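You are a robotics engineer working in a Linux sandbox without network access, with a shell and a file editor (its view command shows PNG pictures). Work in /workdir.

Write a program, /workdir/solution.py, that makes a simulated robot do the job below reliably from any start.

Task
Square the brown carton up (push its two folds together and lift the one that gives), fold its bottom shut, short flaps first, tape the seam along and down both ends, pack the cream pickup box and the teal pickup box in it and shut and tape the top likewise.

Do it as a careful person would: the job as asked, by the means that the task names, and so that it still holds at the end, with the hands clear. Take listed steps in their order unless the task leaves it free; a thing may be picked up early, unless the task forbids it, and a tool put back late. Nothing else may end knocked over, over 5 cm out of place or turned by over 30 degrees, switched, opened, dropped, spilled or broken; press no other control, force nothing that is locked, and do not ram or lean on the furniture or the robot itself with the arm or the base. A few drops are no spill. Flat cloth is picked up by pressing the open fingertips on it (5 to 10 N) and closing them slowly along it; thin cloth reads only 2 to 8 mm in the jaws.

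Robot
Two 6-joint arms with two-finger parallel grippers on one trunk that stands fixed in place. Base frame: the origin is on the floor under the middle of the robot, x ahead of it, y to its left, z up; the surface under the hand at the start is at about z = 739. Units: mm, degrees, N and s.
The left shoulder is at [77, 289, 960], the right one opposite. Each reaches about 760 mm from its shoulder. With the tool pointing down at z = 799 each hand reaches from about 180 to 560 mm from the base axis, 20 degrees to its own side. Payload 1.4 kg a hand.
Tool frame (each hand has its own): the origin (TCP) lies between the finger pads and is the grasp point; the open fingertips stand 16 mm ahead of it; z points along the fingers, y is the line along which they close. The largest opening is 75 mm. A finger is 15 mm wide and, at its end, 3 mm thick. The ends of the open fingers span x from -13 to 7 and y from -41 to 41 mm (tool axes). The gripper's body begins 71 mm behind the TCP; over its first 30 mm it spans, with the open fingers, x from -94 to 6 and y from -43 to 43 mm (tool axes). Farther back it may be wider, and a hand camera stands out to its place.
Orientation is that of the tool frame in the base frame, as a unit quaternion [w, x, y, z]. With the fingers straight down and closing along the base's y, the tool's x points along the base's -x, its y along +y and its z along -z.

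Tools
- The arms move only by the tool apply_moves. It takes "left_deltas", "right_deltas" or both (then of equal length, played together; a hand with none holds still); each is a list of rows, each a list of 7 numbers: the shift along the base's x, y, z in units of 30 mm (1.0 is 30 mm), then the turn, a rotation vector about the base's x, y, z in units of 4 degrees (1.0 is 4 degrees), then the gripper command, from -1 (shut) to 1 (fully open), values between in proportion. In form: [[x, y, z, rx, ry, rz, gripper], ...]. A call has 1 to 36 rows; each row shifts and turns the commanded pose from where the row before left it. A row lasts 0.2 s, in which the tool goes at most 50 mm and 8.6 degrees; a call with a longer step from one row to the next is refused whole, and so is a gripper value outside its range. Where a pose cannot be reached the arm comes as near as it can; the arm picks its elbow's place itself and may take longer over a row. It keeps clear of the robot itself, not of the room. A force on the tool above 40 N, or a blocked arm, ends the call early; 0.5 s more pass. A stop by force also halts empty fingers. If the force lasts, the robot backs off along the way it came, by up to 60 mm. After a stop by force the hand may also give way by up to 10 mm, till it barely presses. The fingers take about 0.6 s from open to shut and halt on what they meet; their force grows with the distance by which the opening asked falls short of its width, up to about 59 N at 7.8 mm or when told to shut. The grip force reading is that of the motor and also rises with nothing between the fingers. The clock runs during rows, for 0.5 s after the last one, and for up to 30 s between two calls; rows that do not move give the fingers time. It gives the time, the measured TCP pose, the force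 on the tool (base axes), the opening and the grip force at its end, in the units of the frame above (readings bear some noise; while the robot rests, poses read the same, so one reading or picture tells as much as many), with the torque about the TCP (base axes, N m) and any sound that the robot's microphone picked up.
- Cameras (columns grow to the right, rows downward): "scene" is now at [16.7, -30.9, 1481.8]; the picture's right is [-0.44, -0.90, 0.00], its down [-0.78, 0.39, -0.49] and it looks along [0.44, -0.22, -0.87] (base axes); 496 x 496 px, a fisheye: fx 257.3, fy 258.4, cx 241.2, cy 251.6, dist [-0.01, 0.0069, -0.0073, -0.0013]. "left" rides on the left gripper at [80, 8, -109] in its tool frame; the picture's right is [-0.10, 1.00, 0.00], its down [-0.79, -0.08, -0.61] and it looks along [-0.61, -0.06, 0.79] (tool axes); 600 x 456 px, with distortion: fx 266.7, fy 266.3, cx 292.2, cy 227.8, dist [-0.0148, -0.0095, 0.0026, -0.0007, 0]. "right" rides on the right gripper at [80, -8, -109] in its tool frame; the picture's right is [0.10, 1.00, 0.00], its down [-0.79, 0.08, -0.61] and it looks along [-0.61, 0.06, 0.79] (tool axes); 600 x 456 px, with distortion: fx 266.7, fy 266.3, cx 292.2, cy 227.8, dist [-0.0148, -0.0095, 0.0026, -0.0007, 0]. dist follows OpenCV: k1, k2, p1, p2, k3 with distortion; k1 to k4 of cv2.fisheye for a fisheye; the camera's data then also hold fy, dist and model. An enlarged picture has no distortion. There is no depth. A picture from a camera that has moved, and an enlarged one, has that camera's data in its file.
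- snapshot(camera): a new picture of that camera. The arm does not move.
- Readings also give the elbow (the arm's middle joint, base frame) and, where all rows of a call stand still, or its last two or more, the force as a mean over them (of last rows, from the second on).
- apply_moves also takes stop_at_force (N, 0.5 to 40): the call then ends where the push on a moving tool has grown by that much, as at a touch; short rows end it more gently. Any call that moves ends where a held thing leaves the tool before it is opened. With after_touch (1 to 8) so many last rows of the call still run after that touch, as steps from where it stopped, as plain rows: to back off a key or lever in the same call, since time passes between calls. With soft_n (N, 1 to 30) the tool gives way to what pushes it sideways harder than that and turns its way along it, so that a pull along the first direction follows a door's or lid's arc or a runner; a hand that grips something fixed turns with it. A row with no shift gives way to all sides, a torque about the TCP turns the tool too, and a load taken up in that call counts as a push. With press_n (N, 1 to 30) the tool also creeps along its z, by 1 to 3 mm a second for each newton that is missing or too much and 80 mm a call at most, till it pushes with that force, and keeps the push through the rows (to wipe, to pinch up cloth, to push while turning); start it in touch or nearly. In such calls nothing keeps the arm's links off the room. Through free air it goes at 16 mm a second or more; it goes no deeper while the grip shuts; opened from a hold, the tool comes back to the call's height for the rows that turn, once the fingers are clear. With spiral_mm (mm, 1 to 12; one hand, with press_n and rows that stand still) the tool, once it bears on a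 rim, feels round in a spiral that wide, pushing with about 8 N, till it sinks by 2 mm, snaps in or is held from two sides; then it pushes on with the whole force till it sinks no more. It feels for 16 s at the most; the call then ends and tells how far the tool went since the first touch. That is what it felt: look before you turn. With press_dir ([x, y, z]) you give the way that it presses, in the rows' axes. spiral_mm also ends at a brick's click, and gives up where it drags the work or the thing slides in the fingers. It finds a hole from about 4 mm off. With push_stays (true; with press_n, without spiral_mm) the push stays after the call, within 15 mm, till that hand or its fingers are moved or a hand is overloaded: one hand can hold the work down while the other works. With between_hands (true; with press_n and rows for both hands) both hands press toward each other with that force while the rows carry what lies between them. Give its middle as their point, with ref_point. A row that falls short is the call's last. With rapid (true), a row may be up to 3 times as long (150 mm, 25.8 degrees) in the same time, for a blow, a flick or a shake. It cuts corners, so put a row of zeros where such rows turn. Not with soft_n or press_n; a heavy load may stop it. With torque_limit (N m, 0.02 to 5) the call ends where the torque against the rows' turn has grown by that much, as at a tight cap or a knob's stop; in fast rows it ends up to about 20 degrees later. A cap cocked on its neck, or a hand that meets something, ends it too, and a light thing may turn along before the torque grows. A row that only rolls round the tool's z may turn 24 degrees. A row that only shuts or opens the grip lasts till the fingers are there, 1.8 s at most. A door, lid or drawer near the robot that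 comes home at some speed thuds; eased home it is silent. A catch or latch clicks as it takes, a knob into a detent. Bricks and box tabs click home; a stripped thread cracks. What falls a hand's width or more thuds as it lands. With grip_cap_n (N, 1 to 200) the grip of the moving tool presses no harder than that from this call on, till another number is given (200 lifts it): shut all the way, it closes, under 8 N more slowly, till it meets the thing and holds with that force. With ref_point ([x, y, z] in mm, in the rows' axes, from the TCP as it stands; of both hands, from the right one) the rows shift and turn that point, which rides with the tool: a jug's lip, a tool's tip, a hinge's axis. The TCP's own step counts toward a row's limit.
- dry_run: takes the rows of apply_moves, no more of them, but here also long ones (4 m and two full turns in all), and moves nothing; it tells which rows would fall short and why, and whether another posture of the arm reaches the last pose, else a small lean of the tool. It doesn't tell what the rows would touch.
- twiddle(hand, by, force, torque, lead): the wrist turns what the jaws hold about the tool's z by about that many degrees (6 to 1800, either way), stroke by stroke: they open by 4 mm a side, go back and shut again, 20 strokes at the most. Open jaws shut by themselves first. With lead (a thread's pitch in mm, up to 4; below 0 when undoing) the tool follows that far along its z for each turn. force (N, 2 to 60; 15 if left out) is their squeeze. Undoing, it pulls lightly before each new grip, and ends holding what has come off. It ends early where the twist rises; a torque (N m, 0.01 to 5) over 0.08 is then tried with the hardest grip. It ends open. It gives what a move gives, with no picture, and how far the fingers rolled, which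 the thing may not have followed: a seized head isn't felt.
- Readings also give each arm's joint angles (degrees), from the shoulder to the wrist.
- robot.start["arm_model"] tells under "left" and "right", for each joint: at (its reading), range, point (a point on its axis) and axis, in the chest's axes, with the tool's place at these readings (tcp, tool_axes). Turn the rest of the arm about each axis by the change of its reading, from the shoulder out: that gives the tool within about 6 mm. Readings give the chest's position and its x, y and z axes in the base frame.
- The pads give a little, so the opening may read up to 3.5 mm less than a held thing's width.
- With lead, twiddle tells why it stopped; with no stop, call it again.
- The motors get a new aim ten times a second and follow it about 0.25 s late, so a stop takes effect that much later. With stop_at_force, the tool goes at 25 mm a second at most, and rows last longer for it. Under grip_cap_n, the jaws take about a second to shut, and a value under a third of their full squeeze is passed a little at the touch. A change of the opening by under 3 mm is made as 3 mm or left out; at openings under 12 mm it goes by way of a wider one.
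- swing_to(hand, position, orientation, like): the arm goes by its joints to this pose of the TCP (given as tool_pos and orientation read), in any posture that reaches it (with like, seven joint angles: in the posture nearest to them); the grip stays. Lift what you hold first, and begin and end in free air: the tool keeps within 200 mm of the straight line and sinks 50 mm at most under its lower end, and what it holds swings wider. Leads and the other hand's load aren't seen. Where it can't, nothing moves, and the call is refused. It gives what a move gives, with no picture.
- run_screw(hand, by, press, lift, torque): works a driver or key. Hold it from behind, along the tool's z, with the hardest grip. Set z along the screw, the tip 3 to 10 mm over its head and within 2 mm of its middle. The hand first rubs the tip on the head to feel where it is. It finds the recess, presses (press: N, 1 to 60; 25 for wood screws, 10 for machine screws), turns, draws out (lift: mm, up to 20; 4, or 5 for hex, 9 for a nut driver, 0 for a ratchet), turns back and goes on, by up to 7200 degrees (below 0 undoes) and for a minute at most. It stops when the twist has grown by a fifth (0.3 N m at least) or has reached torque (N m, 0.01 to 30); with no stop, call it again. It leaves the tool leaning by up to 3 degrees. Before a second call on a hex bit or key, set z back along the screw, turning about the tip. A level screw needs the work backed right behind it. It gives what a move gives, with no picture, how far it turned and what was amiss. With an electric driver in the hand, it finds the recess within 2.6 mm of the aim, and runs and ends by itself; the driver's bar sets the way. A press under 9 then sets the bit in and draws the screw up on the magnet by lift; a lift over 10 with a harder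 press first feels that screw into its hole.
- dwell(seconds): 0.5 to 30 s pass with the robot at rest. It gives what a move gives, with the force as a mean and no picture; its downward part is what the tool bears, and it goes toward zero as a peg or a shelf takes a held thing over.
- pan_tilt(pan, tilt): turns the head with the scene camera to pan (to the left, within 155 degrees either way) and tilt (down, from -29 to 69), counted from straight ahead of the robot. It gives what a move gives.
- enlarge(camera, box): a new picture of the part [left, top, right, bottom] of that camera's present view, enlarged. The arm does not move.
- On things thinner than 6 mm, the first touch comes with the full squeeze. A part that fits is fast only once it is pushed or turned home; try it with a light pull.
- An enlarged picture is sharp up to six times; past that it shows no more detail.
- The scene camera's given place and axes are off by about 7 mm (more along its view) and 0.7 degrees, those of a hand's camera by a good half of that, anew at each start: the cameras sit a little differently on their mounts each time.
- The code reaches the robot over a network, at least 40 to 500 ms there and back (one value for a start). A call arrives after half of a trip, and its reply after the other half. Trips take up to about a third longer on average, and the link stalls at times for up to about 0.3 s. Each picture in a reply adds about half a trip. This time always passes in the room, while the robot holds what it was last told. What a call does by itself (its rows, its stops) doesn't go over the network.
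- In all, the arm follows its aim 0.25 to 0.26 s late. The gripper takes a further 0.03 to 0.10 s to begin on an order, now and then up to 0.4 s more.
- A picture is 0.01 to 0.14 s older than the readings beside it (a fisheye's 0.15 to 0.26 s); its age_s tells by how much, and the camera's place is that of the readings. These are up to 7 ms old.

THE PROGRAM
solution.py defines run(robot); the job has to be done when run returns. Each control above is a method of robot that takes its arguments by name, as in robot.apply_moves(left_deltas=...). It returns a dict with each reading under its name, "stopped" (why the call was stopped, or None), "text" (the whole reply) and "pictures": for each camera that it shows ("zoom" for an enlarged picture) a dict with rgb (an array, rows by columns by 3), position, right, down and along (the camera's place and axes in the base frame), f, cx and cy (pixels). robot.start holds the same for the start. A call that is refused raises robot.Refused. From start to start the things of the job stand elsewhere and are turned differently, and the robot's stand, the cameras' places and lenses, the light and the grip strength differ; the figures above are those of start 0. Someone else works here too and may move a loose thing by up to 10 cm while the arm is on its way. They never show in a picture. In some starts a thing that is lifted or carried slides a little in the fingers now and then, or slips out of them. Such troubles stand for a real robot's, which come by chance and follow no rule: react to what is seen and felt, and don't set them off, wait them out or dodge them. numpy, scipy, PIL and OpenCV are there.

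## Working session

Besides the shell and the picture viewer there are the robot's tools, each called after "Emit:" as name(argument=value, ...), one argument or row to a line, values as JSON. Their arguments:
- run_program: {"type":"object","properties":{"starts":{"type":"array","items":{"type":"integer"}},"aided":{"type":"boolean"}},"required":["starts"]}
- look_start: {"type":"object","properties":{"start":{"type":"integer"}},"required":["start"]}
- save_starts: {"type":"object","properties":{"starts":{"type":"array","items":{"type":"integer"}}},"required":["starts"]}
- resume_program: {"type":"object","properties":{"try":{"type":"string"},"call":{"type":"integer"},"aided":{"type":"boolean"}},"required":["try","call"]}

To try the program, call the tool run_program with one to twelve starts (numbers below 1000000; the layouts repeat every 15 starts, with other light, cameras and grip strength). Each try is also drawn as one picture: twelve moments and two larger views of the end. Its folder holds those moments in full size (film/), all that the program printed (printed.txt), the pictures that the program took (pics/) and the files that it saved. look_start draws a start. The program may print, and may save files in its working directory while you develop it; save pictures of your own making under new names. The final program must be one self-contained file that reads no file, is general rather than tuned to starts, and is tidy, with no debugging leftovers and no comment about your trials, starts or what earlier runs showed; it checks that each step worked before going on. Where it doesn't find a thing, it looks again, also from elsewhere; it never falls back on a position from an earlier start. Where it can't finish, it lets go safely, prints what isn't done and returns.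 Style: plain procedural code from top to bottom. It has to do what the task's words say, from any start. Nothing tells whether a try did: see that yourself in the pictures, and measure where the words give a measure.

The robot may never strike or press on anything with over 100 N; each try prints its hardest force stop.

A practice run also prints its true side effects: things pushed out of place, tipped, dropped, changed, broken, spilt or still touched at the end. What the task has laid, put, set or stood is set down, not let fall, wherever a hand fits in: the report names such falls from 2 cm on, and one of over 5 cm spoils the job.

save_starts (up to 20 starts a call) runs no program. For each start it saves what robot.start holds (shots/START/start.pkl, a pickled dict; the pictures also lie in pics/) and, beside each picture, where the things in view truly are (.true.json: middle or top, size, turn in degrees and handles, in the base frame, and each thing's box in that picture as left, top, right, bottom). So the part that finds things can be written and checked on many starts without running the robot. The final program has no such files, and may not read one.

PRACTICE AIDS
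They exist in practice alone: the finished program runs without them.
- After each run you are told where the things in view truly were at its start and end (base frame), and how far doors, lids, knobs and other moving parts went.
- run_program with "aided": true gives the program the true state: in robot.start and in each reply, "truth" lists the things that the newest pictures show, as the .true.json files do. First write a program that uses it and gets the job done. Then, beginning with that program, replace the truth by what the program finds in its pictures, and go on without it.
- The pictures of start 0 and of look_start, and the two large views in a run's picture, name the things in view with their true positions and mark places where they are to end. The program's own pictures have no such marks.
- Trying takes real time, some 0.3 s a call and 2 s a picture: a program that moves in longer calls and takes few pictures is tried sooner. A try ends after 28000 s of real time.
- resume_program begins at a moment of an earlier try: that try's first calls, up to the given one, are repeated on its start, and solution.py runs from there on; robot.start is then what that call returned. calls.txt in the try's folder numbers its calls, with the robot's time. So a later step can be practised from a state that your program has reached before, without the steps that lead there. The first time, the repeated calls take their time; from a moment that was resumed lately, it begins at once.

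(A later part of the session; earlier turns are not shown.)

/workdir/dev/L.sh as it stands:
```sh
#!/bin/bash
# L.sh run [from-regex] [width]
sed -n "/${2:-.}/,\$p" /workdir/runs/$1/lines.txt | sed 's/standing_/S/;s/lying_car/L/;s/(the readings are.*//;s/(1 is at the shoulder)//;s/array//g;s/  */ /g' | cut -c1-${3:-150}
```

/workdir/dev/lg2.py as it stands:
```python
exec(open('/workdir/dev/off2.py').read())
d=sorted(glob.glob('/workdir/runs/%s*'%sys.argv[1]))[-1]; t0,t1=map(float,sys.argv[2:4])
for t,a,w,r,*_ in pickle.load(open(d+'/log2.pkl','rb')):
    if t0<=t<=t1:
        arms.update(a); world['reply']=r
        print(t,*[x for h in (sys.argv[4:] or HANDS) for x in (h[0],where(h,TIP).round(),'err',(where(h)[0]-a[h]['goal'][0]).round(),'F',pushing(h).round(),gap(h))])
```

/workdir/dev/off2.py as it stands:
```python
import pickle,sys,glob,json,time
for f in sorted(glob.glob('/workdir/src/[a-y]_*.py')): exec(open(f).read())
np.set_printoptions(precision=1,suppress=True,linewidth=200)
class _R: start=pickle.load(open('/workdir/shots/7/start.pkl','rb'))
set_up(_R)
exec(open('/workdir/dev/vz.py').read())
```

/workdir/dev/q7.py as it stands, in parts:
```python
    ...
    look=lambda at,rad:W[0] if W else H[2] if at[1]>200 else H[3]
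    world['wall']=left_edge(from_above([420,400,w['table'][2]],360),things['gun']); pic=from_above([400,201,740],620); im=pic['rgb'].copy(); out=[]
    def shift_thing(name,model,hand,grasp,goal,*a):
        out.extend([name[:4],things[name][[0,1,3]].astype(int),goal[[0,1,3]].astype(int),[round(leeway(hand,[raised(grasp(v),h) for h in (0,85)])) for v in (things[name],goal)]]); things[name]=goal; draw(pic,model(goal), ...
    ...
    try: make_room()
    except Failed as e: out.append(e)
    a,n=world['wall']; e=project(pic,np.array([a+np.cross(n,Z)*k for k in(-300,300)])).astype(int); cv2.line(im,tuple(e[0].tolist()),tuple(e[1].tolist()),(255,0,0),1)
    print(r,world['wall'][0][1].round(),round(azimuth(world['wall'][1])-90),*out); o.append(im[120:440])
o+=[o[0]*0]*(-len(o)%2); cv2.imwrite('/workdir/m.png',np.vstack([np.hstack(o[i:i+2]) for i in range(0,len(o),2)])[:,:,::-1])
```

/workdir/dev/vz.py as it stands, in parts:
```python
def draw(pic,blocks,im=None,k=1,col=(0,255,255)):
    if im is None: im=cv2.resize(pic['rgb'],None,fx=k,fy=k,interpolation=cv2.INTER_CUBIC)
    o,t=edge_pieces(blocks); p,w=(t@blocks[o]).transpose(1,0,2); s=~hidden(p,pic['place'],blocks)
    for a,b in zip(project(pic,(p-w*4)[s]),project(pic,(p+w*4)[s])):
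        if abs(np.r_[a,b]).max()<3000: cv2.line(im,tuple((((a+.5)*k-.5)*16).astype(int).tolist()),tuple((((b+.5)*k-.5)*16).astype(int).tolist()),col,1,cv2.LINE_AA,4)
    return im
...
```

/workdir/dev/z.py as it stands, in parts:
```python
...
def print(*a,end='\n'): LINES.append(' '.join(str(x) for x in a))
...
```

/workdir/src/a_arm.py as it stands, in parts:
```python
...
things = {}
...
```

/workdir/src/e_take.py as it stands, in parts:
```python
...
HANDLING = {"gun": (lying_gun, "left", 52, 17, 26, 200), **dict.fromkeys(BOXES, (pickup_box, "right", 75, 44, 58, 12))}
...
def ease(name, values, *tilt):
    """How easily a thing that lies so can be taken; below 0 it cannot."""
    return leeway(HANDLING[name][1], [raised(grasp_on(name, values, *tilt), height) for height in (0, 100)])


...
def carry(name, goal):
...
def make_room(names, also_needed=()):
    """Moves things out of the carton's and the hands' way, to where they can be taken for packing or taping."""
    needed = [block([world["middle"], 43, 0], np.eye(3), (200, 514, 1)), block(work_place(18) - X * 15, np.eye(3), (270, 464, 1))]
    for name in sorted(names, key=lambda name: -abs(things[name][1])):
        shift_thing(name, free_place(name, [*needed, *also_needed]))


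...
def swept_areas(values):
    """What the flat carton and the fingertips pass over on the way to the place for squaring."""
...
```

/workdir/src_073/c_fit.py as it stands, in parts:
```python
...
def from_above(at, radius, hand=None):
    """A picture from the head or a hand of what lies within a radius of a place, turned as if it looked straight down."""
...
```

Emit:
run_program(
  starts=[4,5,6,7,8,9],
  aided=true,
)

```text
start 4: the program ran to its end; ended at 746 s after 383 calls; force stops 0; side effects: none; picture: runs/074_start4/film.png
truly, at the start (base frame, mm): cream pickup box middle [456.0, -176.0, 761.0], turned 129.0 degrees; brown carton inside top [366.0, 184.0, 817.0], turned -88.0 degrees; teal pickup box middle [598.0, -245.0, 761.0], turned 77.0 degrees; brown carton left bottom flap middle [327.0, 213.0, 752.0], turned to 0.0 degrees (shut 90.0, open 0.0); brown carton front bottom flap middle [324.0, 183.0, 746.0], turned to 0.0 degrees (shut 90.0, open 0.0); brown carton left wall middle [404.0, 216.0, 752.0], turned to 2.0 degrees (shut 90.0, open 0.0); brown carton left top flap middle [482.0, 218.0, 752.0], turned to 0.0 degrees (shut 90.0, open 0.0); brown carton front top flap middle [487.0, 188.0, 746.0], turned to 0.0 degrees (shut 90.0, open 0.0); brown carton back bottom flap middle [328.0, 43.0, 754.0], turned to 0.0 degrees (shut 90.0, open 0.0); brown carton back wall middle [410.0, 46.0, 754.0], turned to 178.0 degrees (shut 90.0, open 0.0); brown carton right bottom flap middle [333.0, 13.0, 748.0], turned to -0.0 degrees (shut 90.0, open 0.0); brown carton right wall middle [411.0, 16.0, 748.0], turned to 2.0 degrees (shut 90.0, open 0.0); brown carton back top flap middle [491.0, 48.0, 754.0], turned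 to 0.0 degrees (shut 90.0, open 0.0); brown carton right top flap middle [488.0, 18.0, 748.0], turned to -0.0 degrees (shut 90.0, open 0.0); green jack plug middle [592.0, -472.0, 786.0], turned -91.0 degrees; red tape gun middle [543.0, 400.0, 773.0], turned -8.0 degrees
truly, at the end (base frame, mm): brown carton middle [452.0, 23.0, 791.0], turned -96.0 degrees; cream pickup box middle [423.0, 45.0, 767.0], turned -94.0 degrees; teal pickup box middle [377.0, -169.0, 761.0], turned 56.0 degrees; brown carton left top flap middle [392.0, 135.0, 869.0], turned to -1.3 degrees (shut 90.0, open 0.0); red tape gun middle [543.0, 374.0, 773.0], turned -51.0 degrees; brown carton left wall middle [391.0, 134.0, 791.0], turned to 91.5 degrees (shut 90.0, open 0.0); green jack plug middle [592.0, -472.0, 786.0], turned -91.0 degrees; brown carton right top flap middle [372.0, -49.0, 862.0], turned to 34.5 degrees (shut 90.0, open 0.0); brown carton back top flap middle [310.0, 42.0, 873.0], turned to 0.9 degrees (shut 90.0, open 0.0); yellow jack plug middle [591.0, -532.0, 786.0], turned -91.0 degrees; brown carton right wall middle [369.0, -69.0, 791.0], turned to 91.5 degrees (shut 90.0, open 0.0); brown carton front top flap middle [452.0, 23.0, 873.0], turned to -1.1 degrees (shut 90.0, open 0.0); brown carton left bottom flap middle [387.0, 98.0, 750.0], turned to 90.0 degrees (shut 90.0, open 0.0); red jack plug middle [590.0, -592.0, 786.0], turned -91.0 degrees; brown carton back wall middle [309.0, 42.0, 791.0], turned to 88.5 degrees (shut 90.0, open 0.0); brown carton back bottom flap middle [345.0, 38.0, 746.0], turned to 90.3 degrees (shut 90.0, open 0.0)
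truly, parts that move: brown carton left bottom flap turns from 90 (shut) to 0 (open) degrees: 0 at the start, 0 to 168.6 on the way, 90 at the end; brown carton front bottom flap turns from 90 (shut) to 0 (open) degrees: 0 at the start, 0 to 90.6 on the way, 90.4 at the end; brown carton left wall turns from 90 (shut) to 0 (open) degrees: 2 at the start, 2 to 135 on the way, 91.5 at the end; brown carton left top flap turns from 90 (shut) to 0 (open) degrees: 0 at the start, -3 to 0 on the way, -1.3 at the end; brown carton front top flap turns from 90 (shut) to 0 (open) degrees: 0 at the start, -2 to 1.3 on the way, -1.1 at the end; brown carton back bottom flap turns from 90 (shut) to 0 (open) degrees: 0 at the start, -1.2 to 90.5 on the way, 90.3 at the end; brown carton back wall turns from 90 (shut) to 0 (open) degrees: 178 at the start, 45 to 178 on the way, 88.5 at the end; brown carton right bottom flap turns from 90 (shut) to 0 (open) degrees: -0 at the start, -0 to 168 on the way, 90.6 at the end
['Stopped, because the teal box could not be gripped. Not done: packing the boxes; shutting and taping its top; putting the tape gun back.']

start 5: the program ran to its end; ended at 1002 s after 492 calls; force stops 1, the hardest at 40 N; side effects: none; picture: runs/074_start5/film.png
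truly, at the start (base frame, mm): brown carton middle [472.0, 170.0, 743.0], turned -86.0 degrees; cream pickup box middle [444.0, -193.0, 758.0], turned -173.0 degrees; brown carton inside top [432.0, 168.0, 815.0], turned -86.0 degrees; teal pickup box middle [463.0, -338.0, 758.0], turned 180.0 degrees; yellow jack plug middle [562.0, -535.0, 783.0], turned -95.0 degrees; red jack plug middle [557.0, -595.0, 783.0], turned -95.0 degrees; green jack plug middle [567.0, -476.0, 783.0], turned -95.0 degrees; red tape gun middle [544.0, 435.0, 770.0], turned -6.0 degrees; brown carton left bottom flap middle [393.0, 195.0, 749.0], turned to 0.0 degrees (shut 90.0, open 0.0); brown carton front bottom flap middle [391.0, 165.0, 743.0], turned to 0.0 degrees (shut 90.0, open 0.0); brown carton left wall middle [470.0, 200.0, 749.0], turned to 2.0 degrees (shut 90.0, open 0.0); brown carton left top flap middle [547.0, 205.0, 749.0], turned to 0.0 degrees (shut 90.0, open 0.0)
truly, at the end (base frame, mm): brown carton middle [427.0, 5.0, 789.0], turned -147.0 degrees; red tape gun middle [546.0, 436.0, 770.0], turned -6.0 degrees; green jack plug middle [567.0, -476.0, 783.0], turned -95.0 degrees; brown carton back top flap middle [363.0, 93.0, 834.0], turned to 90.4 degrees (shut 90.0, open 0.0); brown carton left top flap middle [442.0, 99.0, 830.0], turned to 90.6 degrees (shut 90.0, open 0.0); brown carton back wall middle [344.0, 123.0, 789.0], turned to 92.6 degrees (shut 90.0, open 0.0); brown carton left wall middle [471.0, 119.0, 789.0], turned to 87.4 degrees (shut 90.0, open 0.0); yellow jack plug middle [562.0, -535.0, 783.0], turned -95.0 degrees; brown carton front top flap middle [407.0, 36.0, 834.0], turned to 89.9 degrees (shut 90.0, open 0.0); red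 jack plug middle [557.0, -595.0, 783.0], turned -95.0 degrees; brown carton right top flap middle [329.0, 30.0, 828.0], turned to 93.5 degrees (shut 90.0, open 0.0); brown carton back bottom flap middle [363.0, 93.0, 743.0], turned to 90.0 degrees (shut 90.0, open 0.0); brown carton right wall middle [300.0, 9.0, 789.0], turned to 87.4 degrees (shut 90.0, open 0.0); brown carton right bottom flap middle [329.0, 30.0, 747.0], turned to 90.0 degrees (shut 90.0, open 0.0)
truly, parts that move: brown carton left bottom flap turns from 90 (shut) to 0 (open) degrees: 0 at the start, 0 to 168.3 on the way, 89.7 at the end; brown carton front bottom flap turns from 90 (shut) to 0 (open) degrees: 0 at the start, -1.5 to 90.5 on the way, 90 at the end; brown carton left wall turns from 90 (shut) to 0 (open) degrees: 2 at the start, 2 to 134.1 on the way, 87.4 at the end; brown carton left top flap turns from 90 (shut) to 0 (open) degrees: 0 at the start, -3.2 to 130.6 on the way, 90.6 at the end; brown carton front top flap turns from 90 (shut) to 0 (open) degrees: 0 at the start, -1.8 to 90.3 on the way, 89.9 at the end; brown carton back bottom flap turns from 90 (shut) to 0 (open) degrees: 0 at the start, -1.5 to 90.4 on the way, 90 at the end; brown carton back wall turns from 90 (shut) to 0 (open) degrees: 178 at the start, 45.9 to 178 on the way, 92.6 at the end; brown carton right bottom flap turns from 90 (shut) to 0 (open) degrees: -0 at the start, -0.1 to 168.3 on the way, 90 at the end
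['The carton is packed, and its bottom and top are shut and taped.']

start 6: the program ran to its end; ended at 155 s after 90 calls; force stops 0; side effects: none; picture: runs/074_start6/film.png
truly, at the start (base frame, mm): cream pickup box middle [389.0, -229.0, 766.0], turned -162.0 degrees; brown carton inside top [372.0, 163.0, 822.0], turned -76.0 degrees; teal pickup box middle [500.0, -225.0, 766.0], turned 55.0 degrees; brown carton left bottom flap middle [328.0, 184.0, 756.0], turned to 0.0 degrees (shut 90.0, open 0.0); brown carton front bottom flap middle [331.0, 153.0, 750.0], turned to 0.0 degrees (shut 90.0, open 0.0); brown carton left wall middle [403.0, 202.0, 756.0], turned to 2.0 degrees (shut 90.0, open 0.0); brown carton back bottom flap middle [364.0, 17.0, 759.0], turned to 0.0 degrees (shut 90.0, open 0.0); brown carton left top flap middle [478.0, 220.0, 756.0], turned to 0.0 degrees (shut 90.0, open 0.0); brown carton back wall middle [443.0, 37.0, 759.0], turned to 178.0 degrees (shut 90.0, open 0.0); brown carton right bottom flap middle [375.0, -11.0, 753.0], turned to -0.0 degrees (shut 90.0, open 0.0); brown carton front top flap middle [489.0, 192.0, 750.0], turned to 0.0 degrees (shut 90.0, open 0.0); brown carton right wall middle [450.0, 7.0, 753.0], turned to 2.0 degrees (shut 90.0, open 0.0); red jack plug middle [561.0, -473.0, 790.0], turned -88.0 degrees; yellow jack plug middle [558.0, -413.0, 790.0], turned -88.0 degrees; green jack plug middle [556.0, -353.0, 790.0], turned -88.0 degrees; brown carton back top flap middle [522.0, 56.0, 759.0], turned to 0.0 degrees (shut 90.0, open 0.0)
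truly, at the end (base frame, mm): brown carton middle [410.0, 173.0, 750.0], turned -76.0 degrees; cream pickup box middle [389.0, -229.0, 766.0], turned -162.0 degrees; brown carton inside top [372.0, 163.0, 822.0], turned -76.0 degrees; teal pickup box middle [500.0, -225.0, 766.0], turned 55.0 degrees; green jack plug middle [556.0, -353.0, 790.0], turned -88.0 degrees; red tape gun middle [405.0, 518.0, 777.0], turned -8.0 degrees; yellow jack plug middle [558.0, -413.0, 790.0], turned -88.0 degrees; brown carton left wall middle [403.0, 202.0, 756.0], turned to 2.0 degrees (shut 90.0, open 0.0); red jack plug middle [561.0, -473.0, 790.0], turned -88.0 degrees; brown carton left top flap middle [478.0, 220.0, 756.0], turned to 0.0 degrees (shut 90.0, open 0.0); brown carton left bottom flap middle [328.0, 184.0, 756.0], turned to 0.0 degrees (shut 90.0, open 0.0); brown carton front top flap middle [489.0, 192.0, 750.0], turned to 0.0 degrees (shut 90.0, open 0.0); brown carton front bottom flap middle [331.0, 153.0, 750.0], turned to 0.0 degrees (shut 90.0, open 0.0); brown carton back wall middle [443.0, 37.0, 759.0], turned to 178.0 degrees (shut 90.0, open 0.0); brown carton back top flap middle [522.0, 56.0, 759.0], turned to 0.0 degrees (shut 90.0, open 0.0); brown carton back bottom flap middle [364.0, 17.0, 759.0], turned to 0.0 degrees (shut 90.0, open 0.0)
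truly, parts that move: brown carton left bottom flap turns from 90 (shut) to 0 (open) degrees: 0 at the start, 0 to 0 on the way, 0 at the end; brown carton front bottom flap turns from 90 (shut) to 0 (open) degrees: 0 at the start, 0 to 0 on the way, 0 at the end; brown carton left wall turns from 90 (shut) to 0 (open) degrees: 2 at the start, 2 to 2 on the way, 2 at the end; brown carton back bottom flap turns from 90 (shut) to 0 (open) degrees: 0 at the start, 0 to 0 on the way, 0 at the end; brown carton left top flap turns from 90 (shut) to 0 (open) degrees: 0 at the start, 0 to 0 on the way, 0 at the end; brown carton back wall turns from 90 (shut) to 0 (open) degrees: 178 at the start, 178 to 178 on the way, 178 at the end; brown carton right bottom flap turns from 90 (shut) to 0 (open) degrees: -0 at the start, -0 to -0 on the way, -0 at the end; brown carton front top flap turns from 90 (shut) to 0 (open) degrees: 0 at the start, 0 to 0 on the way, 0 at the end
['Stopped, because the gun could not be put in its place. Not done: squaring the carton; shutting and taping its bottom; packing the boxes; shutting and taping its top; putting the tape gun back.']

start 7: the program ran to its end; ended at 951 s after 450 calls; force stops 0; side effects: none; picture: runs/074_start7/film.png
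truly, at the start (base frame, mm): cream pickup box middle [253.0, -195.0, 755.0], turned -36.0 degrees; brown carton inside top [299.0, 141.0, 811.0], turned -77.0 degrees; teal pickup box middle [374.0, -220.0, 755.0], turned -57.0 degrees; brown carton left wall middle [331.0, 179.0, 746.0], turned to 2.0 degrees (shut 90.0, open 0.0); brown carton left bottom flap middle [255.0, 162.0, 746.0], turned to 0.0 degrees (shut 90.0, open 0.0); brown carton front bottom flap middle [258.0, 132.0, 740.0], turned to 0.0 degrees (shut 90.0, open 0.0); brown carton left top flap middle [406.0, 197.0, 746.0], turned to 0.0 degrees (shut 90.0, open 0.0); brown carton front top flap middle [417.0, 168.0, 740.0], turned to 0.0 degrees (shut 90.0, open 0.0); brown carton back wall middle [369.0, 14.0, 748.0], turned to 178.0 degrees (shut 90.0, open 0.0); brown carton back bottom flap middle [290.0, -5.0, 748.0], turned to 0.0 degrees (shut 90.0, open 0.0); brown carton back top flap middle [449.0, 32.0, 748.0], turned to 0.0 degrees (shut 90.0, open 0.0); carton leaflet middle [648.0, -24.0, 871.0], turned -101.0 degrees; red tape gun middle [413.0, 458.0, 767.0], turned -29.0 degrees; green jack plug middle [481.0, -459.0, 780.0], turned -93.0 degrees
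truly, at the end (base frame, mm): brown carton middle [415.0, 9.0, 785.0], turned -152.0 degrees; green jack plug middle [481.0, -459.0, 780.0], turned -93.0 degrees; red tape gun middle [416.0, 463.0, 767.0], turned -32.0 degrees; yellow jack plug middle [478.0, -519.0, 780.0], turned -93.0 degrees; brown carton back top flap middle [366.0, 105.0, 831.0], turned to 90.5 degrees (shut 90.0, open 0.0); brown carton back wall middle [349.0, 137.0, 785.0], turned to 90.0 degrees (shut 90.0, open 0.0); brown carton left top flap middle [441.0, 104.0, 826.0], turned to 91.6 degrees (shut 90.0, open 0.0); red jack plug middle [475.0, -579.0, 780.0], turned -93.0 degrees; brown carton left wall middle [473.0, 120.0, 785.0], turned to 90.0 degrees (shut 90.0, open 0.0); brown carton front top flap middle [399.0, 41.0, 831.0], turned to 90.3 degrees (shut 90.0, open 0.0); brown carton right top flap middle [324.0, 42.0, 825.0], turned to 93.9 degrees (shut 90.0, open 0.0); brown carton back bottom flap middle [366.0, 105.0, 740.0], turned to 90.0 degrees (shut 90.0, open 0.0); brown carton left bottom flap middle [441.0, 104.0, 743.0], turned to 89.7 degrees (shut 90.0, open 0.0); brown carton right wall middle [292.0, 26.0, 785.0], turned to 90.0 degrees (shut 90.0, open 0.0); brown carton right bottom flap middle [324.0, 42.0, 743.0], turned to 89.7 degrees (shut 90.0, open 0.0)
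truly, parts that move: brown carton left wall turns from 90 (shut) to 0 (open) degrees: 2 at the start, 2 to 135 on the way, 90 at the end; brown carton left bottom flap turns from 90 (shut) to 0 (open) degrees: 0 at the start, 0 to 170.4 on the way, 89.7 at the end; brown carton front bottom flap turns from 90 (shut) to 0 (open) degrees: 0 at the start, 0 to 90.7 on the way, 90 at the end; brown carton left top flap turns from 90 (shut) to 0 (open) degrees: 0 at the start, -3.1 to 130.6 on the way, 91.6 at the end; brown carton front top flap turns from 90 (shut) to 0 (open) degrees: 0 at the start, -1.5 to 90.6 on the way, 90.3 at the end; brown carton back wall turns from 90 (shut) to 0 (open) degrees: 178 at the start, 45 to 178 on the way, 90 at the end; brown carton back bottom flap turns from 90 (shut) to 0 (open) degrees: 0 at the start, -1.3 to 90.7 on the way, 90 at the end; brown carton back top flap turns from 90 (shut) to 0 (open) degrees: 0 at the start, 0 to 90.6 on the way, 90.5 at the end
['The carton is packed, and its bottom and top are shut and taped.']

start 8: the program ran to its end; ended at 1116 s after 497 calls; force stops 0; side effects: none; picture: runs/074_start8/film.png
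truly, at the start (base frame, mm): cream pickup box middle [472.0, -240.0, 757.0], turned -120.0 degrees; brown carton inside top [369.0, 48.0, 813.0], turned -67.0 degrees; teal pickup box middle [336.0, -205.0, 757.0], turned -79.0 degrees; brown carton left bottom flap middle [322.0, 60.0, 747.0], turned to 0.0 degrees (shut 90.0, open 0.0); brown carton front bottom flap middle [331.0, 31.0, 741.0], turned to 0.0 degrees (shut 90.0, open 0.0); brown carton left wall middle [393.0, 91.0, 747.0], turned to 2.0 degrees (shut 90.0, open 0.0); brown carton back bottom flap middle [386.0, -97.0, 750.0], turned to 0.0 degrees (shut 90.0, open 0.0); brown carton left top flap middle [464.0, 122.0, 747.0], turned to 0.0 degrees (shut 90.0, open 0.0); brown carton back wall middle [461.0, -65.0, 750.0], turned to 178.0 degrees (shut 90.0, open 0.0); brown carton front top flap middle [480.0, 96.0, 741.0], turned to 0.0 degrees (shut 90.0, open 0.0); brown carton back top flap middle [535.0, -32.0, 750.0], turned to 0.0 degrees (shut 90.0, open 0.0); red tape gun middle [522.0, 296.0, 768.0], turned -10.0 degrees
truly, at the end (base frame, mm): brown carton middle [433.0, 5.0, 786.0], turned -151.0 degrees; red tape gun middle [520.0, 297.0, 768.0], turned -10.0 degrees; brown carton back top flap middle [383.0, 100.0, 832.0], turned to 90.4 degrees (shut 90.0, open 0.0); brown carton back wall middle [366.0, 132.0, 786.0], turned to 89.0 degrees (shut 90.0, open 0.0); brown carton left top flap middle [457.0, 101.0, 828.0], turned to 90.0 degrees (shut 90.0, open 0.0); green jack plug middle [594.0, -518.0, 781.0], turned -92.0 degrees; brown carton left wall middle [489.0, 118.0, 786.0], turned to 91.0 degrees (shut 90.0, open 0.0); brown carton front top flap middle [416.0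, 36.0, 832.0], turned to 89.8 degrees (shut 90.0, open 0.0); yellow jack plug middle [592.0, -578.0, 781.0], turned -92.0 degrees; brown carton back bottom flap middle [383.0, 100.0, 741.0], turned to 90.0 degrees (shut 90.0, open 0.0); brown carton right top flap middle [342.0, 35.0, 825.0], turned to 95.0 degrees (shut 90.0, open 0.0); red jack plug middle [590.0, -638.0, 781.0], turned -92.0 degrees; brown carton right wall middle [311.0, 19.0, 786.0], turned to 91.0 degrees (shut 90.0, open 0.0); brown carton right bottom flap middle [342.0, 36.0, 745.0], turned to 89.8 degrees (shut 90.0, open 0.0)
truly, parts that move: brown carton left bottom flap turns from 90 (shut) to 0 (open) degrees: 0 at the start, -1 to 168.5 on the way, 89.7 at the end; brown carton front bottom flap turns from 90 (shut) to 0 (open) degrees: 0 at the start, 0 to 90.7 on the way, 90 at the end; brown carton left wall turns from 90 (shut) to 0 (open) degrees: 2 at the start, 2 to 135 on the way, 91 at the end; brown carton back bottom flap turns from 90 (shut) to 0 (open) degrees: 0 at the start, -1.3 to 90.5 on the way, 90 at the end; brown carton left top flap turns from 90 (shut) to 0 (open) degrees: 0 at the start, -3.7 to 130.1 on the way, 90 at the end; brown carton back wall turns from 90 (shut) to 0 (open) degrees: 178 at the start, 45 to 178 on the way, 89 at the end; brown carton front top flap turns from 90 (shut) to 0 (open) degrees: 0 at the start, -2.2 to 90.3 on the way, 89.8 at the end; brown carton back top flap turns from 90 (shut) to 0 (open) degrees: 0 at the start, -0.9 to 90.4 on the way, 90.4 at the end
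['The carton is packed, and its bottom and top are shut and taped.']

start 9: the program ran to its end; ended at 1375 s after 652 calls; force stops 0; side effects: none; picture: runs/074_start9/film.png
truly, at the start (base frame, mm): cream pickup box middle [405.0, -231.0, 753.0], turned -155.0 degrees; brown carton inside top [458.0, 157.0, 810.0], turned -93.0 degrees; teal pickup box middle [553.0, -161.0, 753.0], turned -46.0 degrees; brown carton left bottom flap middle [422.0, 189.0, 744.0], turned to 0.0 degrees (shut 90.0, open 0.0); brown carton front bottom flap middle [416.0, 159.0, 738.0], turned to 0.0 degrees (shut 90.0, open 0.0); brown carton back bottom flap middle [409.0, 20.0, 747.0], turned to 0.0 degrees (shut 90.0, open 0.0); brown carton left wall middle [499.0, 185.0, 744.0], turned to 2.0 degrees (shut 90.0, open 0.0); brown carton right bottom flap middle [411.0, -11.0, 741.0], turned to -0.0 degrees (shut 90.0, open 0.0); brown carton back wall middle [490.0, 15.0, 747.0], turned to 178.0 degrees (shut 90.0, open 0.0); red tape gun middle [449.0, 382.0, 765.0], turned -9.0 degrees; brown carton right wall middle [489.0, -15.0, 741.0], turned to 2.0 degrees (shut 90.0, open 0.0); brown carton left top flap middle [576.0, 181.0, 744.0], turned to 0.0 degrees (shut 90.0, open 0.0); brown carton front top flap middle [579.0, 151.0, 738.0], turned to 0.0 degrees (shut 90.0, open 0.0); green jack plug middle [581.0, -492.0, 778.0], turned -89.0 degrees; brown carton back top flap middle [571.0, 11.0, 747.0], turned to 0.0 degrees (shut 90.0, open 0.0); yellow jack plug middle [583.0, -552.0, 778.0], turned -89.0 degrees
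truly, at the end (base frame, mm): brown carton middle [426.0, 1.0, 784.0], turned -151.0 degrees; red tape gun middle [449.0, 376.0, 765.0], turned -10.0 degrees; brown carton back top flap middle [374.0, 96.0, 829.0], turned to 90.4 degrees (shut 90.0, open 0.0); brown carton back wall middle [357.0, 127.0, 784.0], turned to 89.4 degrees (shut 90.0, open 0.0); green jack plug middle [581.0, -492.0, 778.0], turned -89.0 degrees; brown carton left top flap middle [449.0, 97.0, 825.0], turned to 91.0 degrees (shut 90.0, open 0.0); brown carton left wall middle [480.0, 114.0, 784.0], turned to 90.6 degrees (shut 90.0, open 0.0); yellow jack plug middle [583.0, -552.0, 778.0], turned -89.0 degrees; brown carton front top flap middle [408.0, 32.0, 829.0], turned to 90.1 degrees (shut 90.0, open 0.0); brown carton back bottom flap middle [374.0, 96.0, 738.0], turned to 90.0 degrees (shut 90.0, open 0.0); brown carton right top flap middle [334.0, 31.0, 823.0], turned to 93.8 degrees (shut 90.0, open 0.0); red jack plug middle [584.0, -612.0, 778.0], turned -89.0 degrees; brown carton right wall middle [302.0, 14.0, 784.0], turned to 90.6 degrees (shut 90.0, open 0.0); brown carton right bottom flap middle [334.0, 31.0, 742.0], turned to 90.4 degrees (shut 90.0, open 0.0)
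truly, parts that move: brown carton left bottom flap turns from 90 (shut) to 0 (open) degrees: 0 at the start, 0 to 169 on the way, 89.7 at the end; brown carton front bottom flap turns from 90 (shut) to 0 (open) degrees: 0 at the start, 0 to 90.7 on the way, 90 at the end; brown carton back bottom flap turns from 90 (shut) to 0 (open) degrees: 0 at the start, -1.5 to 90.7 on the way, 90 at the end; brown carton left wall turns from 90 (shut) to 0 (open) degrees: 2 at the start, 2 to 135 on the way, 90.6 at the end; brown carton right bottom flap turns from 90 (shut) to 0 (open) degrees: -0 at the start, -0 to 168.7 on the way, 90.4 at the end; brown carton back wall turns from 90 (shut) to 0 (open) degrees: 178 at the start, 45 to 178 on the way, 89.4 at the end; brown carton right wall turns from 90 (shut) to 0 (open) degrees: 2 at the start, 2 to 92.6 on the way, 90.6 at the end; brown carton left top flap turns from 90 (shut) to 0 (open) degrees: 0 at the start, -2.5 to 131 on the way, 91 at the end
['The carton is packed, and its bottom and top are shut and taped.']
```

```bash
cd /workdir/dev; cat > dg.py <<'E'
import sys,re,glob
for r in sys.argv[1:]:
  for d in sorted(glob.glob('/workdir/runs/%s'%(r if 'start' in r else r+'_*')),key=lambda d:int(d.split('start')[1])):
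    o=[]; low=9
    for l in open(d+'/lines.txt'):
        l=l.strip()
        if l.startswith('>'):
            w=l.split(); n=w[2]
            if n in('see_gun','put_gun_down','seam_taped','take_gun','turn_over','put_gun_back'): continue
            o.append({'carry':'mv','part_layers':'part','overbend':'ob','raise_near_end':'up','bend_short_flaps':'SHORT','trap_short_flap':'trap','crease_long_flaps':'long','hold_shut':'hold','carry_by_end_walls':'c','carry_by_flaps':'cf','put_in':'in'}.get(n,n)+(':'+w[3] if len(w)>3 else '')+'@'+w[1][1:])
        elif 'heard' in l: o.append(''.join({'rip':'r','snap':'S'}.get(x,'<'+x+'>') for x in l.split('heard: ')[1].split(', ')))
        elif l.startswith('tape'): v=[int(x) for x in re.findall(r'-?\d+',l)]; o.append('T%d'%min(v) if min(v)>5 else 'T'+str(v).replace(' ',''))
        elif l.startswith('gun'): v=[float(x) for x in re.findall(r'-?[\d.]+',l)]; o+=[l] if max(map(abs,v))>7 else []
        elif l.startswith('!!'): o.append('\n   '+re.sub(r'\(1 is at the shoulder\)|\(the readings are.*|; the commanded.*|array|\(row \d+: |the arm |the |\.0? ',' ',l).replace('  ',' ')[:105]+' |')
        elif l.startswith(('Stopped','Trace','FAILED')) or 'Error' in l: o.append(l[:70])
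    print(d.split('/')[-1],*o)
E
python3 dg.py 074
```

```text
074_start4 mv:gun@41 mv:teal@105 
   !! t150 stopped in row 6 (right hand): held thing left tool  | 
   !!! back_out t150 an arm stopped in row 6 (right hand): held thing left th | mv:teal@156 mv:cream@179 slide@204 part@229 ob@263 up@303 SHORT@329 c@354 long@376 hold@416 rr r rrrr rr S T40 T22 c@542 c@562 c@584 in:cream@608 <thud> 
   !! t627 stopped in row 11 (right hand): held thing left tool  | 
   !!! back_out t627 an arm stopped in row 11 (right hand): held thing left t | 
   !!! reach (-18, 'right', 4, ([ 9., 29., 36., 106.,  2., -5.])) [('back_out', 1773), ('back_out', 922)] | 
   !!! reach (-14, 'right', 0, ([ 7., 26., 42., 102.,  2., -4.])) [('park', 312), ('fly', 302)] | in:cream@632 in:teal@667 <thud> 
   !! t685 stopped in row 6 (right hand): held thing left tool  | 
   !!! back_out t685 an arm stopped in row 6 (right hand): held thing left th | 
   !!! reach (-10, 'right', 4, ([ 31., 35., 21., 113.,  7., -35.])) [('back_out', 1773), ('back_out', 922)] | 
   !!! reach (-17, 'right', 0, ([ 22., 29., 34., 105.,  6., -28.])) [('park', 312), ('fly', 302)] | mv:teal@693 Stopped, because the teal box could not be gripped. Not done: packing  
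   !!! back_out t739 teal box could not be gripped | 
   !!! reach (-4, 'right', 4, ([ 26., 26., 62., 92.,  0., -31.])) [('back_out', 1773), ('back_out', 922)] | 
   !!! reach (-2, 'right', 0, ([ 22., 24., 65., 90., -0., -27.])) [('park', 312), ('fly', 302)] |
074_start5 mv:gun@40 mv:cream@106 slide@132 part@156 ob@190 <thud> 
   !! t216 stopped in row 7 (right hand): held thing left tool  | 
   !!! back_out t216 an arm stopped in row 7 (right hand): held thing left th | 
   !!! reach (-28, 'left', 4, ([ 24., 49., 45., 116., -48., 38.])) [('back_out', 1773), ('back_out', 922)] | 
   !!! reach (-23, 'left', 0, ([ 23., 44., 50., 111., -43., 34.])) [('park', 312), ('fly', 302)] | slide@227 part@260 ob@291 
   !! t318 stopped in row 6 (right hand): force on tool passed its limit at 40 N  | 
   !!! back_out t318 an arm stopped in row 6 (right hand): force on tool | 
   !!! reach (-32, 'left', 4, ([ 23., 51., 40., 120., -49., 39.])) [('back_out', 1773), ('back_out', 922)] | 
   !!! reach (1, 'right', 4, ([33., 49., 30., 87., 20., 37.])) [('back_out', 1773), ('back_out', 922)] | 
   !!! reach (-27, 'left', 0, ([ 22., 46., 45., 115., -44., 34.])) [('park', 312), ('fly', 302)] | up@330 
   !!! back_out t339 carton has moved | up@355 SHORT@381 c@406 long@427 hold@467 rr r rrrr rrrr S T22 T13 c@585 c@605 c@626 in:cream@650 in:teal@686 SHORT@719 c@741 trap@762 long@805 c@848 hold@868 rr r rrrr rrrrSr S gun [ 6.3  3.7  6.7 -8.7] T19 T14 mv:gun@981
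074_start6 mv:gun@49 
   !!! back_out t49 gun is out of reach | mv:gun@94 
   !!! back_out t94 gun is out of reach | mv:gun@98 
   !!! back_out t98 gun is out of reach | mv:gun@101 
   !!! back_out t101 gun is out of reach | mv:gun@104 
   !!! reach (-4, 'left', 4, ([ 20.,  65.,  29.,  92.,  11., -113.])) [('take', 890), ('fly', 302)] | 
   !!! reach (-8, 'left', 1, ([ 21.,  72.,  21.,  96.,  12., -125.])) [('take', 890), ('fly', 302)] | 
   !! t116 left hand : row 1 joint 4, 6 at its end ; short by 11 mm and 4 degrees) | 
   !!! reach (-8, 'left', 1, ([ 21.,  72.,  21.,  96.,  12., -125.])) [('move', 1714), ('move', 281)] | 
   !!! reach (-7, 'left', 0, ([ 20.,  71.,  22.,  95.,  13., -123.])) [('take', 890), ('fly', 302)] | 
   !! t124 left hand : row 1 joint 4, 6 at its end ; short by 11 mm and 4 degrees) | 
   !!! reach (-6, 'left', 0, ([ 20.,  70.,  24.,  94.,  13., -123.])) [('move', 1714), ('move', 281)] | 
   !!! reach (-7, 'left', 0, ([ 21.,  70.,  33.,  86.,  12., -125.])) [('carry', 952), ('take', 895)] | 
   !! t131 left hand : row 1 joint 4, 6 at its end ; short by 11 mm and 3 degrees) | 
   !!! reach (-7, 'left', 0, ([ 21.,  71.,  40.,  77.,  12., -125.])) [('carry', 952), ('take', 896)] | 
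   !!! reach (-7, 'left', 0, ([ 21.,  71.,  40.,  77.,  12., -125.])) [('carry', 952), ('take', 903)] | 
   !!! reach (-3, 'left', 4, ([ 21.,  71.,  21.,  96.,  12., -125.])) [('take', 890), ('fly', 302)] | 
   !!! back_out t136 gun is out of reach | 
   !!! reach (-69, 'left', 4, ([ 20.,  55.,  21., 113.,  12., -126.])) [('back_out', 1773), ('back_out', 922 | 
   !! t138 left hand : row 1 joint 4, 6 at its end ; short by 10 mm and 4 degrees) | 
   !!! reach (-69, 'left', 3, ([ 20.,  55.,  21., 113.,  12., -126.])) [('move', 1714), ('move', 281)] | 
   !!! reach (-30, 'left', 0, ([ 19.,  54.,  21., 112.,  11., -113.])) [('park', 312), ('fly', 302)] | 
   !! t145 left hand : row 7 joint 4 at its end ; short by 8 mm and 4 degrees) | 
   !!! reach (-8, 'left', 0, ([ 17., 35., 48., 96.,  7., -75.])) [('move', 1714), ('move', 281)] | mv:gun@148 
   !!! back_out t148 gun is out of reach | Stopped, because the gun could not be put in its place. Not done: squa 
   !!! back_out t152 gun could not be put in its place |
074_start7 mv:teal@41 mv:cream@104 slide@128 part@152 ob@185 up@224 SHORT@250 c@276 long@297 hold@337 rr r rrrr rrrr S T32 T9 c@455 c@475 c@496 in:cream@520 in:teal@558 SHORT@594 c@616 trap@637 long@680 hold@723 r rrrr rrrrSr S T[0,14,30,29,34,39,43,45,47,49,51,51,53,53,55,56] hold@823 rrr rrrrr rrrSr S T28 T11
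074_start8 mv:gun@52 mv:cream@122 mv:teal@149 slide@181 part@207 ob@243 <thud> mv:gun@286 slide@321 part@349 ob@383 up@423 SHORT@453 c@479 long@502 hold@546 rr r rrrr rrrr S T32 T11 c@673 c@696 c@719 in:cream@744 in:teal@784 SHORT@823 c@847 trap@870 long@916 hold@964 rSrSrr r rrrr rrrSr S T30 T13 mv:gun@1091
074_start9 mv:gun@44 mv:cream@111 mv:teal@135 slide@160 part@186 mv:cream@221 mv:teal@253 slide@278 part@297 ob@328 up@369 SHORT@396 
   !! t413 left hand : row 2  would meet other arm; short by 17 mm and 4 degrees) | 
   !! t413 right hand : row 2  would meet other arm; short by 8 mm and 2 degrees) | c@422 long@443 hold@484 rS T[1,49,47,4,-4,-1,-2,-58,-36,-44,-53,-3,-2,-2,-3,-1] c@584 hold@609 rS T[3,51,49,6,-5,-1,-1,-55,-38,-37,-62,-2,-1,-1,-2,-1] c@706 hold@731 rr r rrrr rrrr S T38 T23 c@842 c@862 c@885 in:cream@909 in:teal@946 SHORT@982 c@1005 trap@1027 long@1070 c@1115 long@1135 c@1178 long@1198 hold@1240 rSrr r rrrr rrrrSr S T35 T22 mv:gun@1353
```

```bash
cd /workdir/dev; sed -i "s/        elif l.startswith('!!'):/        elif l.startswith('!!! reach') and ('back_out' in l or \"'park'\" in l or \"('move', \" in l): pass\n        elif l.startswith('!!'):/" dg.py; python3 - <<'E'
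s=open('q7.py').read()
s=s[:s.index("    def shift_thing")]+'''    def carry(name,goal):
        tilts = (-15, -5, 28, 40, 15) if name == "gun" else (0, 8, -8, 16, -16, 24, 32, 40)
        out.extend([name[:4],things[name][[0,1,3]].astype(int),goal[[0,1,3]].astype(int),round(max(min(ease(name,things[name],t),ease(name,goal,t)) for t in tilts)),round(ease(name,goal))]); things[name]=goal; draw(pic,HANDLING[name][0](goal),im)
    see_thing=lambda n,h=0:things[n]
    try: make_room(HANDLING,swept_areas(things['carton']))
'''+s[s.index("    except Failed"):]
s=s.replace("from_above([400,201,740],620)","from_above([400,201 if not W else 170,740],620)").replace("im[120:440]","im[140:420]")
open('q7.py','w').write(s)
E
for i in 4 5 6 7 8 9; do head -1 ../runs/074_start$i/lines.txt | sed 's/.*(array/wall/;s/  */ /g' | cut -c1-70; done; python3 q7.py 074_start{4,5,6,7,8,9}
```

```text
wall([430., 590., 739.]), array([0., 1., 0.]))
wall([439.2, 599.6, 734.7]), array([0.1, 1. , 0. ]))
wall([427.8, 704.4, 739.4]), array([-0., 1., 0.]))
wall([435.6, 601.7, 731.9]), array([0.1, 1. , 0. ]))
wall([432.4, 550. , 745.3]), array([0., 1., 0.]))
wall([428.5, 564. , 734.9]), array([-0., 1., 0.]))
074_start4 594.0 0 gun [444 395  -7] [474 431 -52] 31 12 teal [ 598 -243   77] [ 562 -249   67] 14 12 crea [ 456 -175  -50] [ 492 -278  -50] 43 32
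074_start5 601.0 -4 gun [437 425  -5] [498 455 -50] 22 12 crea [ 437 -194    7] [ 498 -254    7] 56 36
074_start6 709.0 2 gun [552 471 146] [509 453 116] -8 15 crea [ 382 -229   17] [ 328 -265   17] 34 31 teal [ 495 -224   55] [ 513 -266   55] 55 29
074_start7 606.0 -4 teal [ 361 -225  -57] [ 325 -298  -52] 40 38 crea [ 239 -200  -35] [ 276 -273  -35] 16 12
074_start8 556.0 -2 gun [413 296  -9] [504 381 -59] 32 12 crea [ 459 -236   60] [ 459 -279   60] 52 34 teal [ 323 -202  -79] [ 323 -275  -79] 37 36
074_start9 566.0 1 gun [347 374  -8] [292 325  71] 31 11 crea [ 395 -232   25] [ 425 -292   25] 49 44 teal [ 543 -161  -46] [ 567 -246  -46] 40 12
```

View /workdir/m.png

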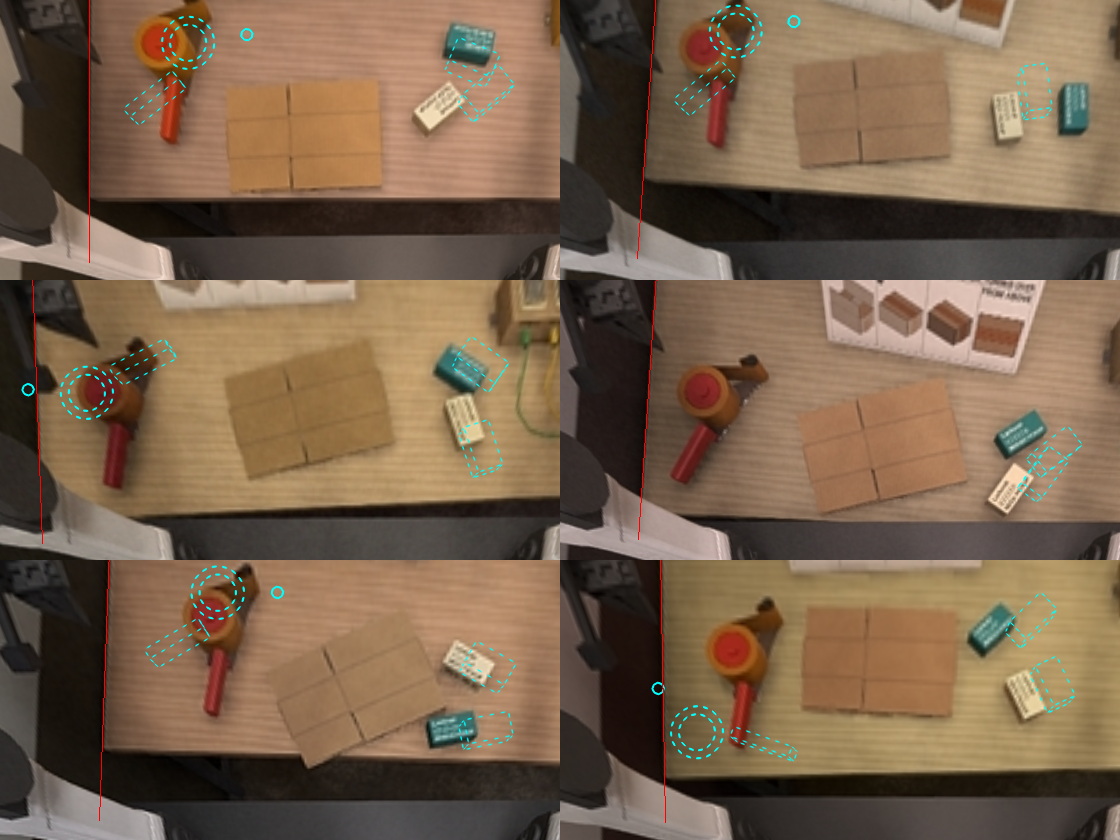

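```bash
cd /workdir/dev; ./L.sh 074_start6 | grep -E '^\[|^t[0-9]+ #' | head -8 | cut -c1-110; echo; ./L.sh 074_start5 | grep -E '^>|^t[0-9]+ #' | sed -n '/part_layers/,/bend_short/p' | cut -c1-70; echo;  ./L.sh 074_start8 | grep -E '^>|^t[0-9]+ #|thud' | sed -n '/part_layers/,/carry/p' | head -8| cut -c1-70; echo;  ./L.sh 074_start9 | grep -E '^>|^t[0-9]+ #|thud' | sed -n '/part_layers/,/carry/p' | head -4| cut -c1-70; python3 lg2.py 074_start5 198 217 | cut -c1-150;  python3 lg2.py 074_start5 305 319 right;  python3 lg2.py 074_start8 255 277 right
```

```text
[662 214 735 2] [401 173 740 -76] [552 471 738 146] [ 495 -224 737 55] [ 382 -229 739 17] [-21.5 3.6 748.7] 41
t49 #7 L 400 172 741 -76 2 0.34 
t49 #8 lying_gun 557 481 739 150 0.45 
t94 #10 lying_gun 557 482 739 150 0.46 
t98 #11 lying_gun 556 481 739 149 0.45 
t101 #12 lying_gun 556 481 739 149 0.46 
t104 #13 lying_gun 554 474 739 146 0.45 
t110 #14 lying_gun 554 464 744 143 0.38 

> t156 part_layers 
t165 #22 L 421 54 735 -89 4 0.36 
t190 #24 L 417 59 735 -89 20 0.32 lw=19
> t190 overbend 
t198 #25 L 418 59 735 -89 19 0.33 lw=19
t227 #27 L 429 216 735 -91 11 0.37 lw=8
t227 #28 L 429 216 735 -91 11 0.37 lw=8
t227 #29 lying_gun 495 450 735 -50 0.56 
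t227 #31 pickup_bo 458 -339 736 0 94 50 33 0.77 
t227 #33 pickup_bo 498 -253 735 8 95 51 34 0.60 
> t227 slide 
t242 #35 L 429 217 735 -91 10 0.37 lw=8
t260 #36 L 408 49 735 -91 11 0.33 lw=5
> t260 part_layers 
t265 #37 L 411 51 735 -91 8 0.38 lw=5
t291 #39 L 411 56 735 -91 21 0.34 lw=21
> t291 overbend 
t300 #40 L 410 56 735 -91 22 0.35 lw=21
t330 #42 L 415 57 735 -91 91 0.38 lw=87
> t330 raise_near_end 
t339 #43 L 413 66 735 -91 87 0.39 lw=87
t350 #45 L 415 66 735 -91 87 0.44 lw=87
t355 #47 L 414 67 735 -91 87 0.43 lw=87
> t355 raise_near_end 
t364 #48 L 413 66 735 -91 87 0.40 lw=87
t381 #50 S 376 -2 852 89 86 -0 0 6 -2 1 -1 1 0 0.37 lw=86
> t381 bend_short_flaps 

> t207 part_layers 
t216 #24 L 412 53 743 -87 3 0.36 
t243 #26 L 414 58 743 -87 20 0.41 lw=19
> t243 overbend 
t253 #27 L 414 58 743 -87 20 0.39 lw=19
 !! t273 heard: thud
t286 #29 L 413 222 743 -90 12 0.38 lw=13
t286 #30 L 414 222 743 -90 12 0.39 lw=13

> t186 part_layers 
t194 #24 L 416 54 736 -90 0 0.44 
t221 #26 L 407 5 736 -85 0 0.41 
t221 #27 L 408 5 736 -85 0 0.41 
198.5 l [417. 186. 785.] err [ 1.  2. -0.] F [ 0. -1. -1.] 0.0 r [ 422. -168.  831.] err [ 1. -0.  4.] F [-0.  0. -1.] 50.2
198.5 l [417. 186. 785.] err [ 1.  2. -0.] F [ 0. -1. -1.] 0.0 r [ 422. -168.  831.] err [ 1. -0.  4.] F [-0.  0. -1.] 50.2
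201.2 l [414. 178. 744.] err [-2.  1. -1.] F [ 0. -0.  0.] 0.0 r [ 422. -158.  784.] err [ 2. -0.  3.] F [-0.  0. -1.] 50.2
203.2 l [415. 176. 738.] err [-1. 11.  4.] F [ 2. -6. -9.] 0.0 r [ 422. -158.  785.] err [ 2. -0.  3.] F [-0.  0. -1.] 50.2
204.6 l [415. 175. 739.] err [-1. 11.  4.] F [ 1. -7. -9.] 0.0 r [ 422. -126.  817.] err [ 2. -1.  3.] F [-0.  2. -1.] 50.4
205.8 l [416. 174. 738.] err [-0. 10.  4.] F [ 1. -9. -8.] 0.0 r [422. -95. 841.] err [2. 6. 1.] F [-1.  1.  1.] 50.4
207.5 l [416. 173. 738.] err [-0.  9.  4.] F [ 1. -9. -8.] 0.0 r [423. -64. 871.] err [ 3.  8. 14.] F [ 0.  4. -3.] 50.6
209.2 l [416. 172. 738.] err [0. 8. 4.] F [  1. -10.  -8.] 0.0 r [427. -53. 882.] err [  8. -10.  15.] F [-0. 10. -9.] 51.1
210.9 l [417. 173. 738.] err [1. 9. 4.] F [  1. -10.  -8.] 0.0 r [434. -42. 892.] err [ 15. -29.  24.] F [ -0.  16. -17.] 52.2
211.8 l [417. 174. 738.] err [ 1. 10.  3.] F [ 1. -9. -8.] 0.0 r [436. -37. 895.] err [ 17. -44.  31.] F [  0.  18. -24.] 52.7
213.4 l [417. 179. 738.] err [ 1. 15.  4.] F [  1.  -9. -10.] 0.0 r [440. -32. 899.] err [ 21. -56.  43.] F [  1.  20. -30.] 53.1
305.9 r [ 408. -130.  812.] err [-1. -1. -3.] F [-0.  1. -0.] 49.7
307.1 r [409. -99. 839.] err [ 0.  5. -0.] F [0. 1. 1.] 49.7
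308.2 r [409. -71. 855.] err [ 0.  4. -1.] F [-0.  3. -1.] 50.8
309.9 r [414. -55. 867.] err [ 4. -8.  0.] F [-0.  7. -5.] 52.7
311.1 r [413. -20. 870.] err [ 3. -4.  2.] F [-0.  6. -6.] 50.9
312.6 r [415.  12. 867.] err [4. 7. 3.] F [-0.  1. -6.] 50.2
313.6 r [413.  32. 860.] err [ 3. 10.  3.] F [-0. -1. -8.] 50.6
315.8 r [413.  32. 860.] err [ 2. 10.  3.] F [-0. -1. -7.] 50.6
255.8 r [ 427. -156.  792.] err [3. 3. 3.] F [ 0.  0. -0.] 50.4
258.1 r [ 427. -156.  792.] err [3. 3. 3.] F [ 0.  0. -0.] 50.4
259.7 r [ 425. -127.  822.] err [ 2. -0.  0.] F [-0.  1. -0.] 50.6
261.1 r [425. -98. 849.] err [3. 4. 2.] F [-0.  2.  1.] 50.6
262.4 r [424. -69. 867.] err [4. 4. 3.] F [-0.  3. -1.] 50.9
263.8 r [427. -54. 879.] err [ 7. -9.  4.] F [-1.  8. -6.] 52.6
265.2 r [436. -40. 887.] err [ 18. -25.  11.] F [ -1.  13. -13.] 55.1
266.9 r [438. -30. 889.] err [ 21. -36.  17.] F [ -1.  14. -19.] 56.9
268.5 r [440. -17. 890.] err [ 23. -39.  25.] F [ -0.  14. -23.] 59.9
270.7 r [428.   3. 850.] err [ 12. -19. -15.] F [-1.  4. -7.] 52.0
273.0 r [399.  25. 786.] err [-14. -35. -53.] F [-0.  0. -1.] 50.6
```

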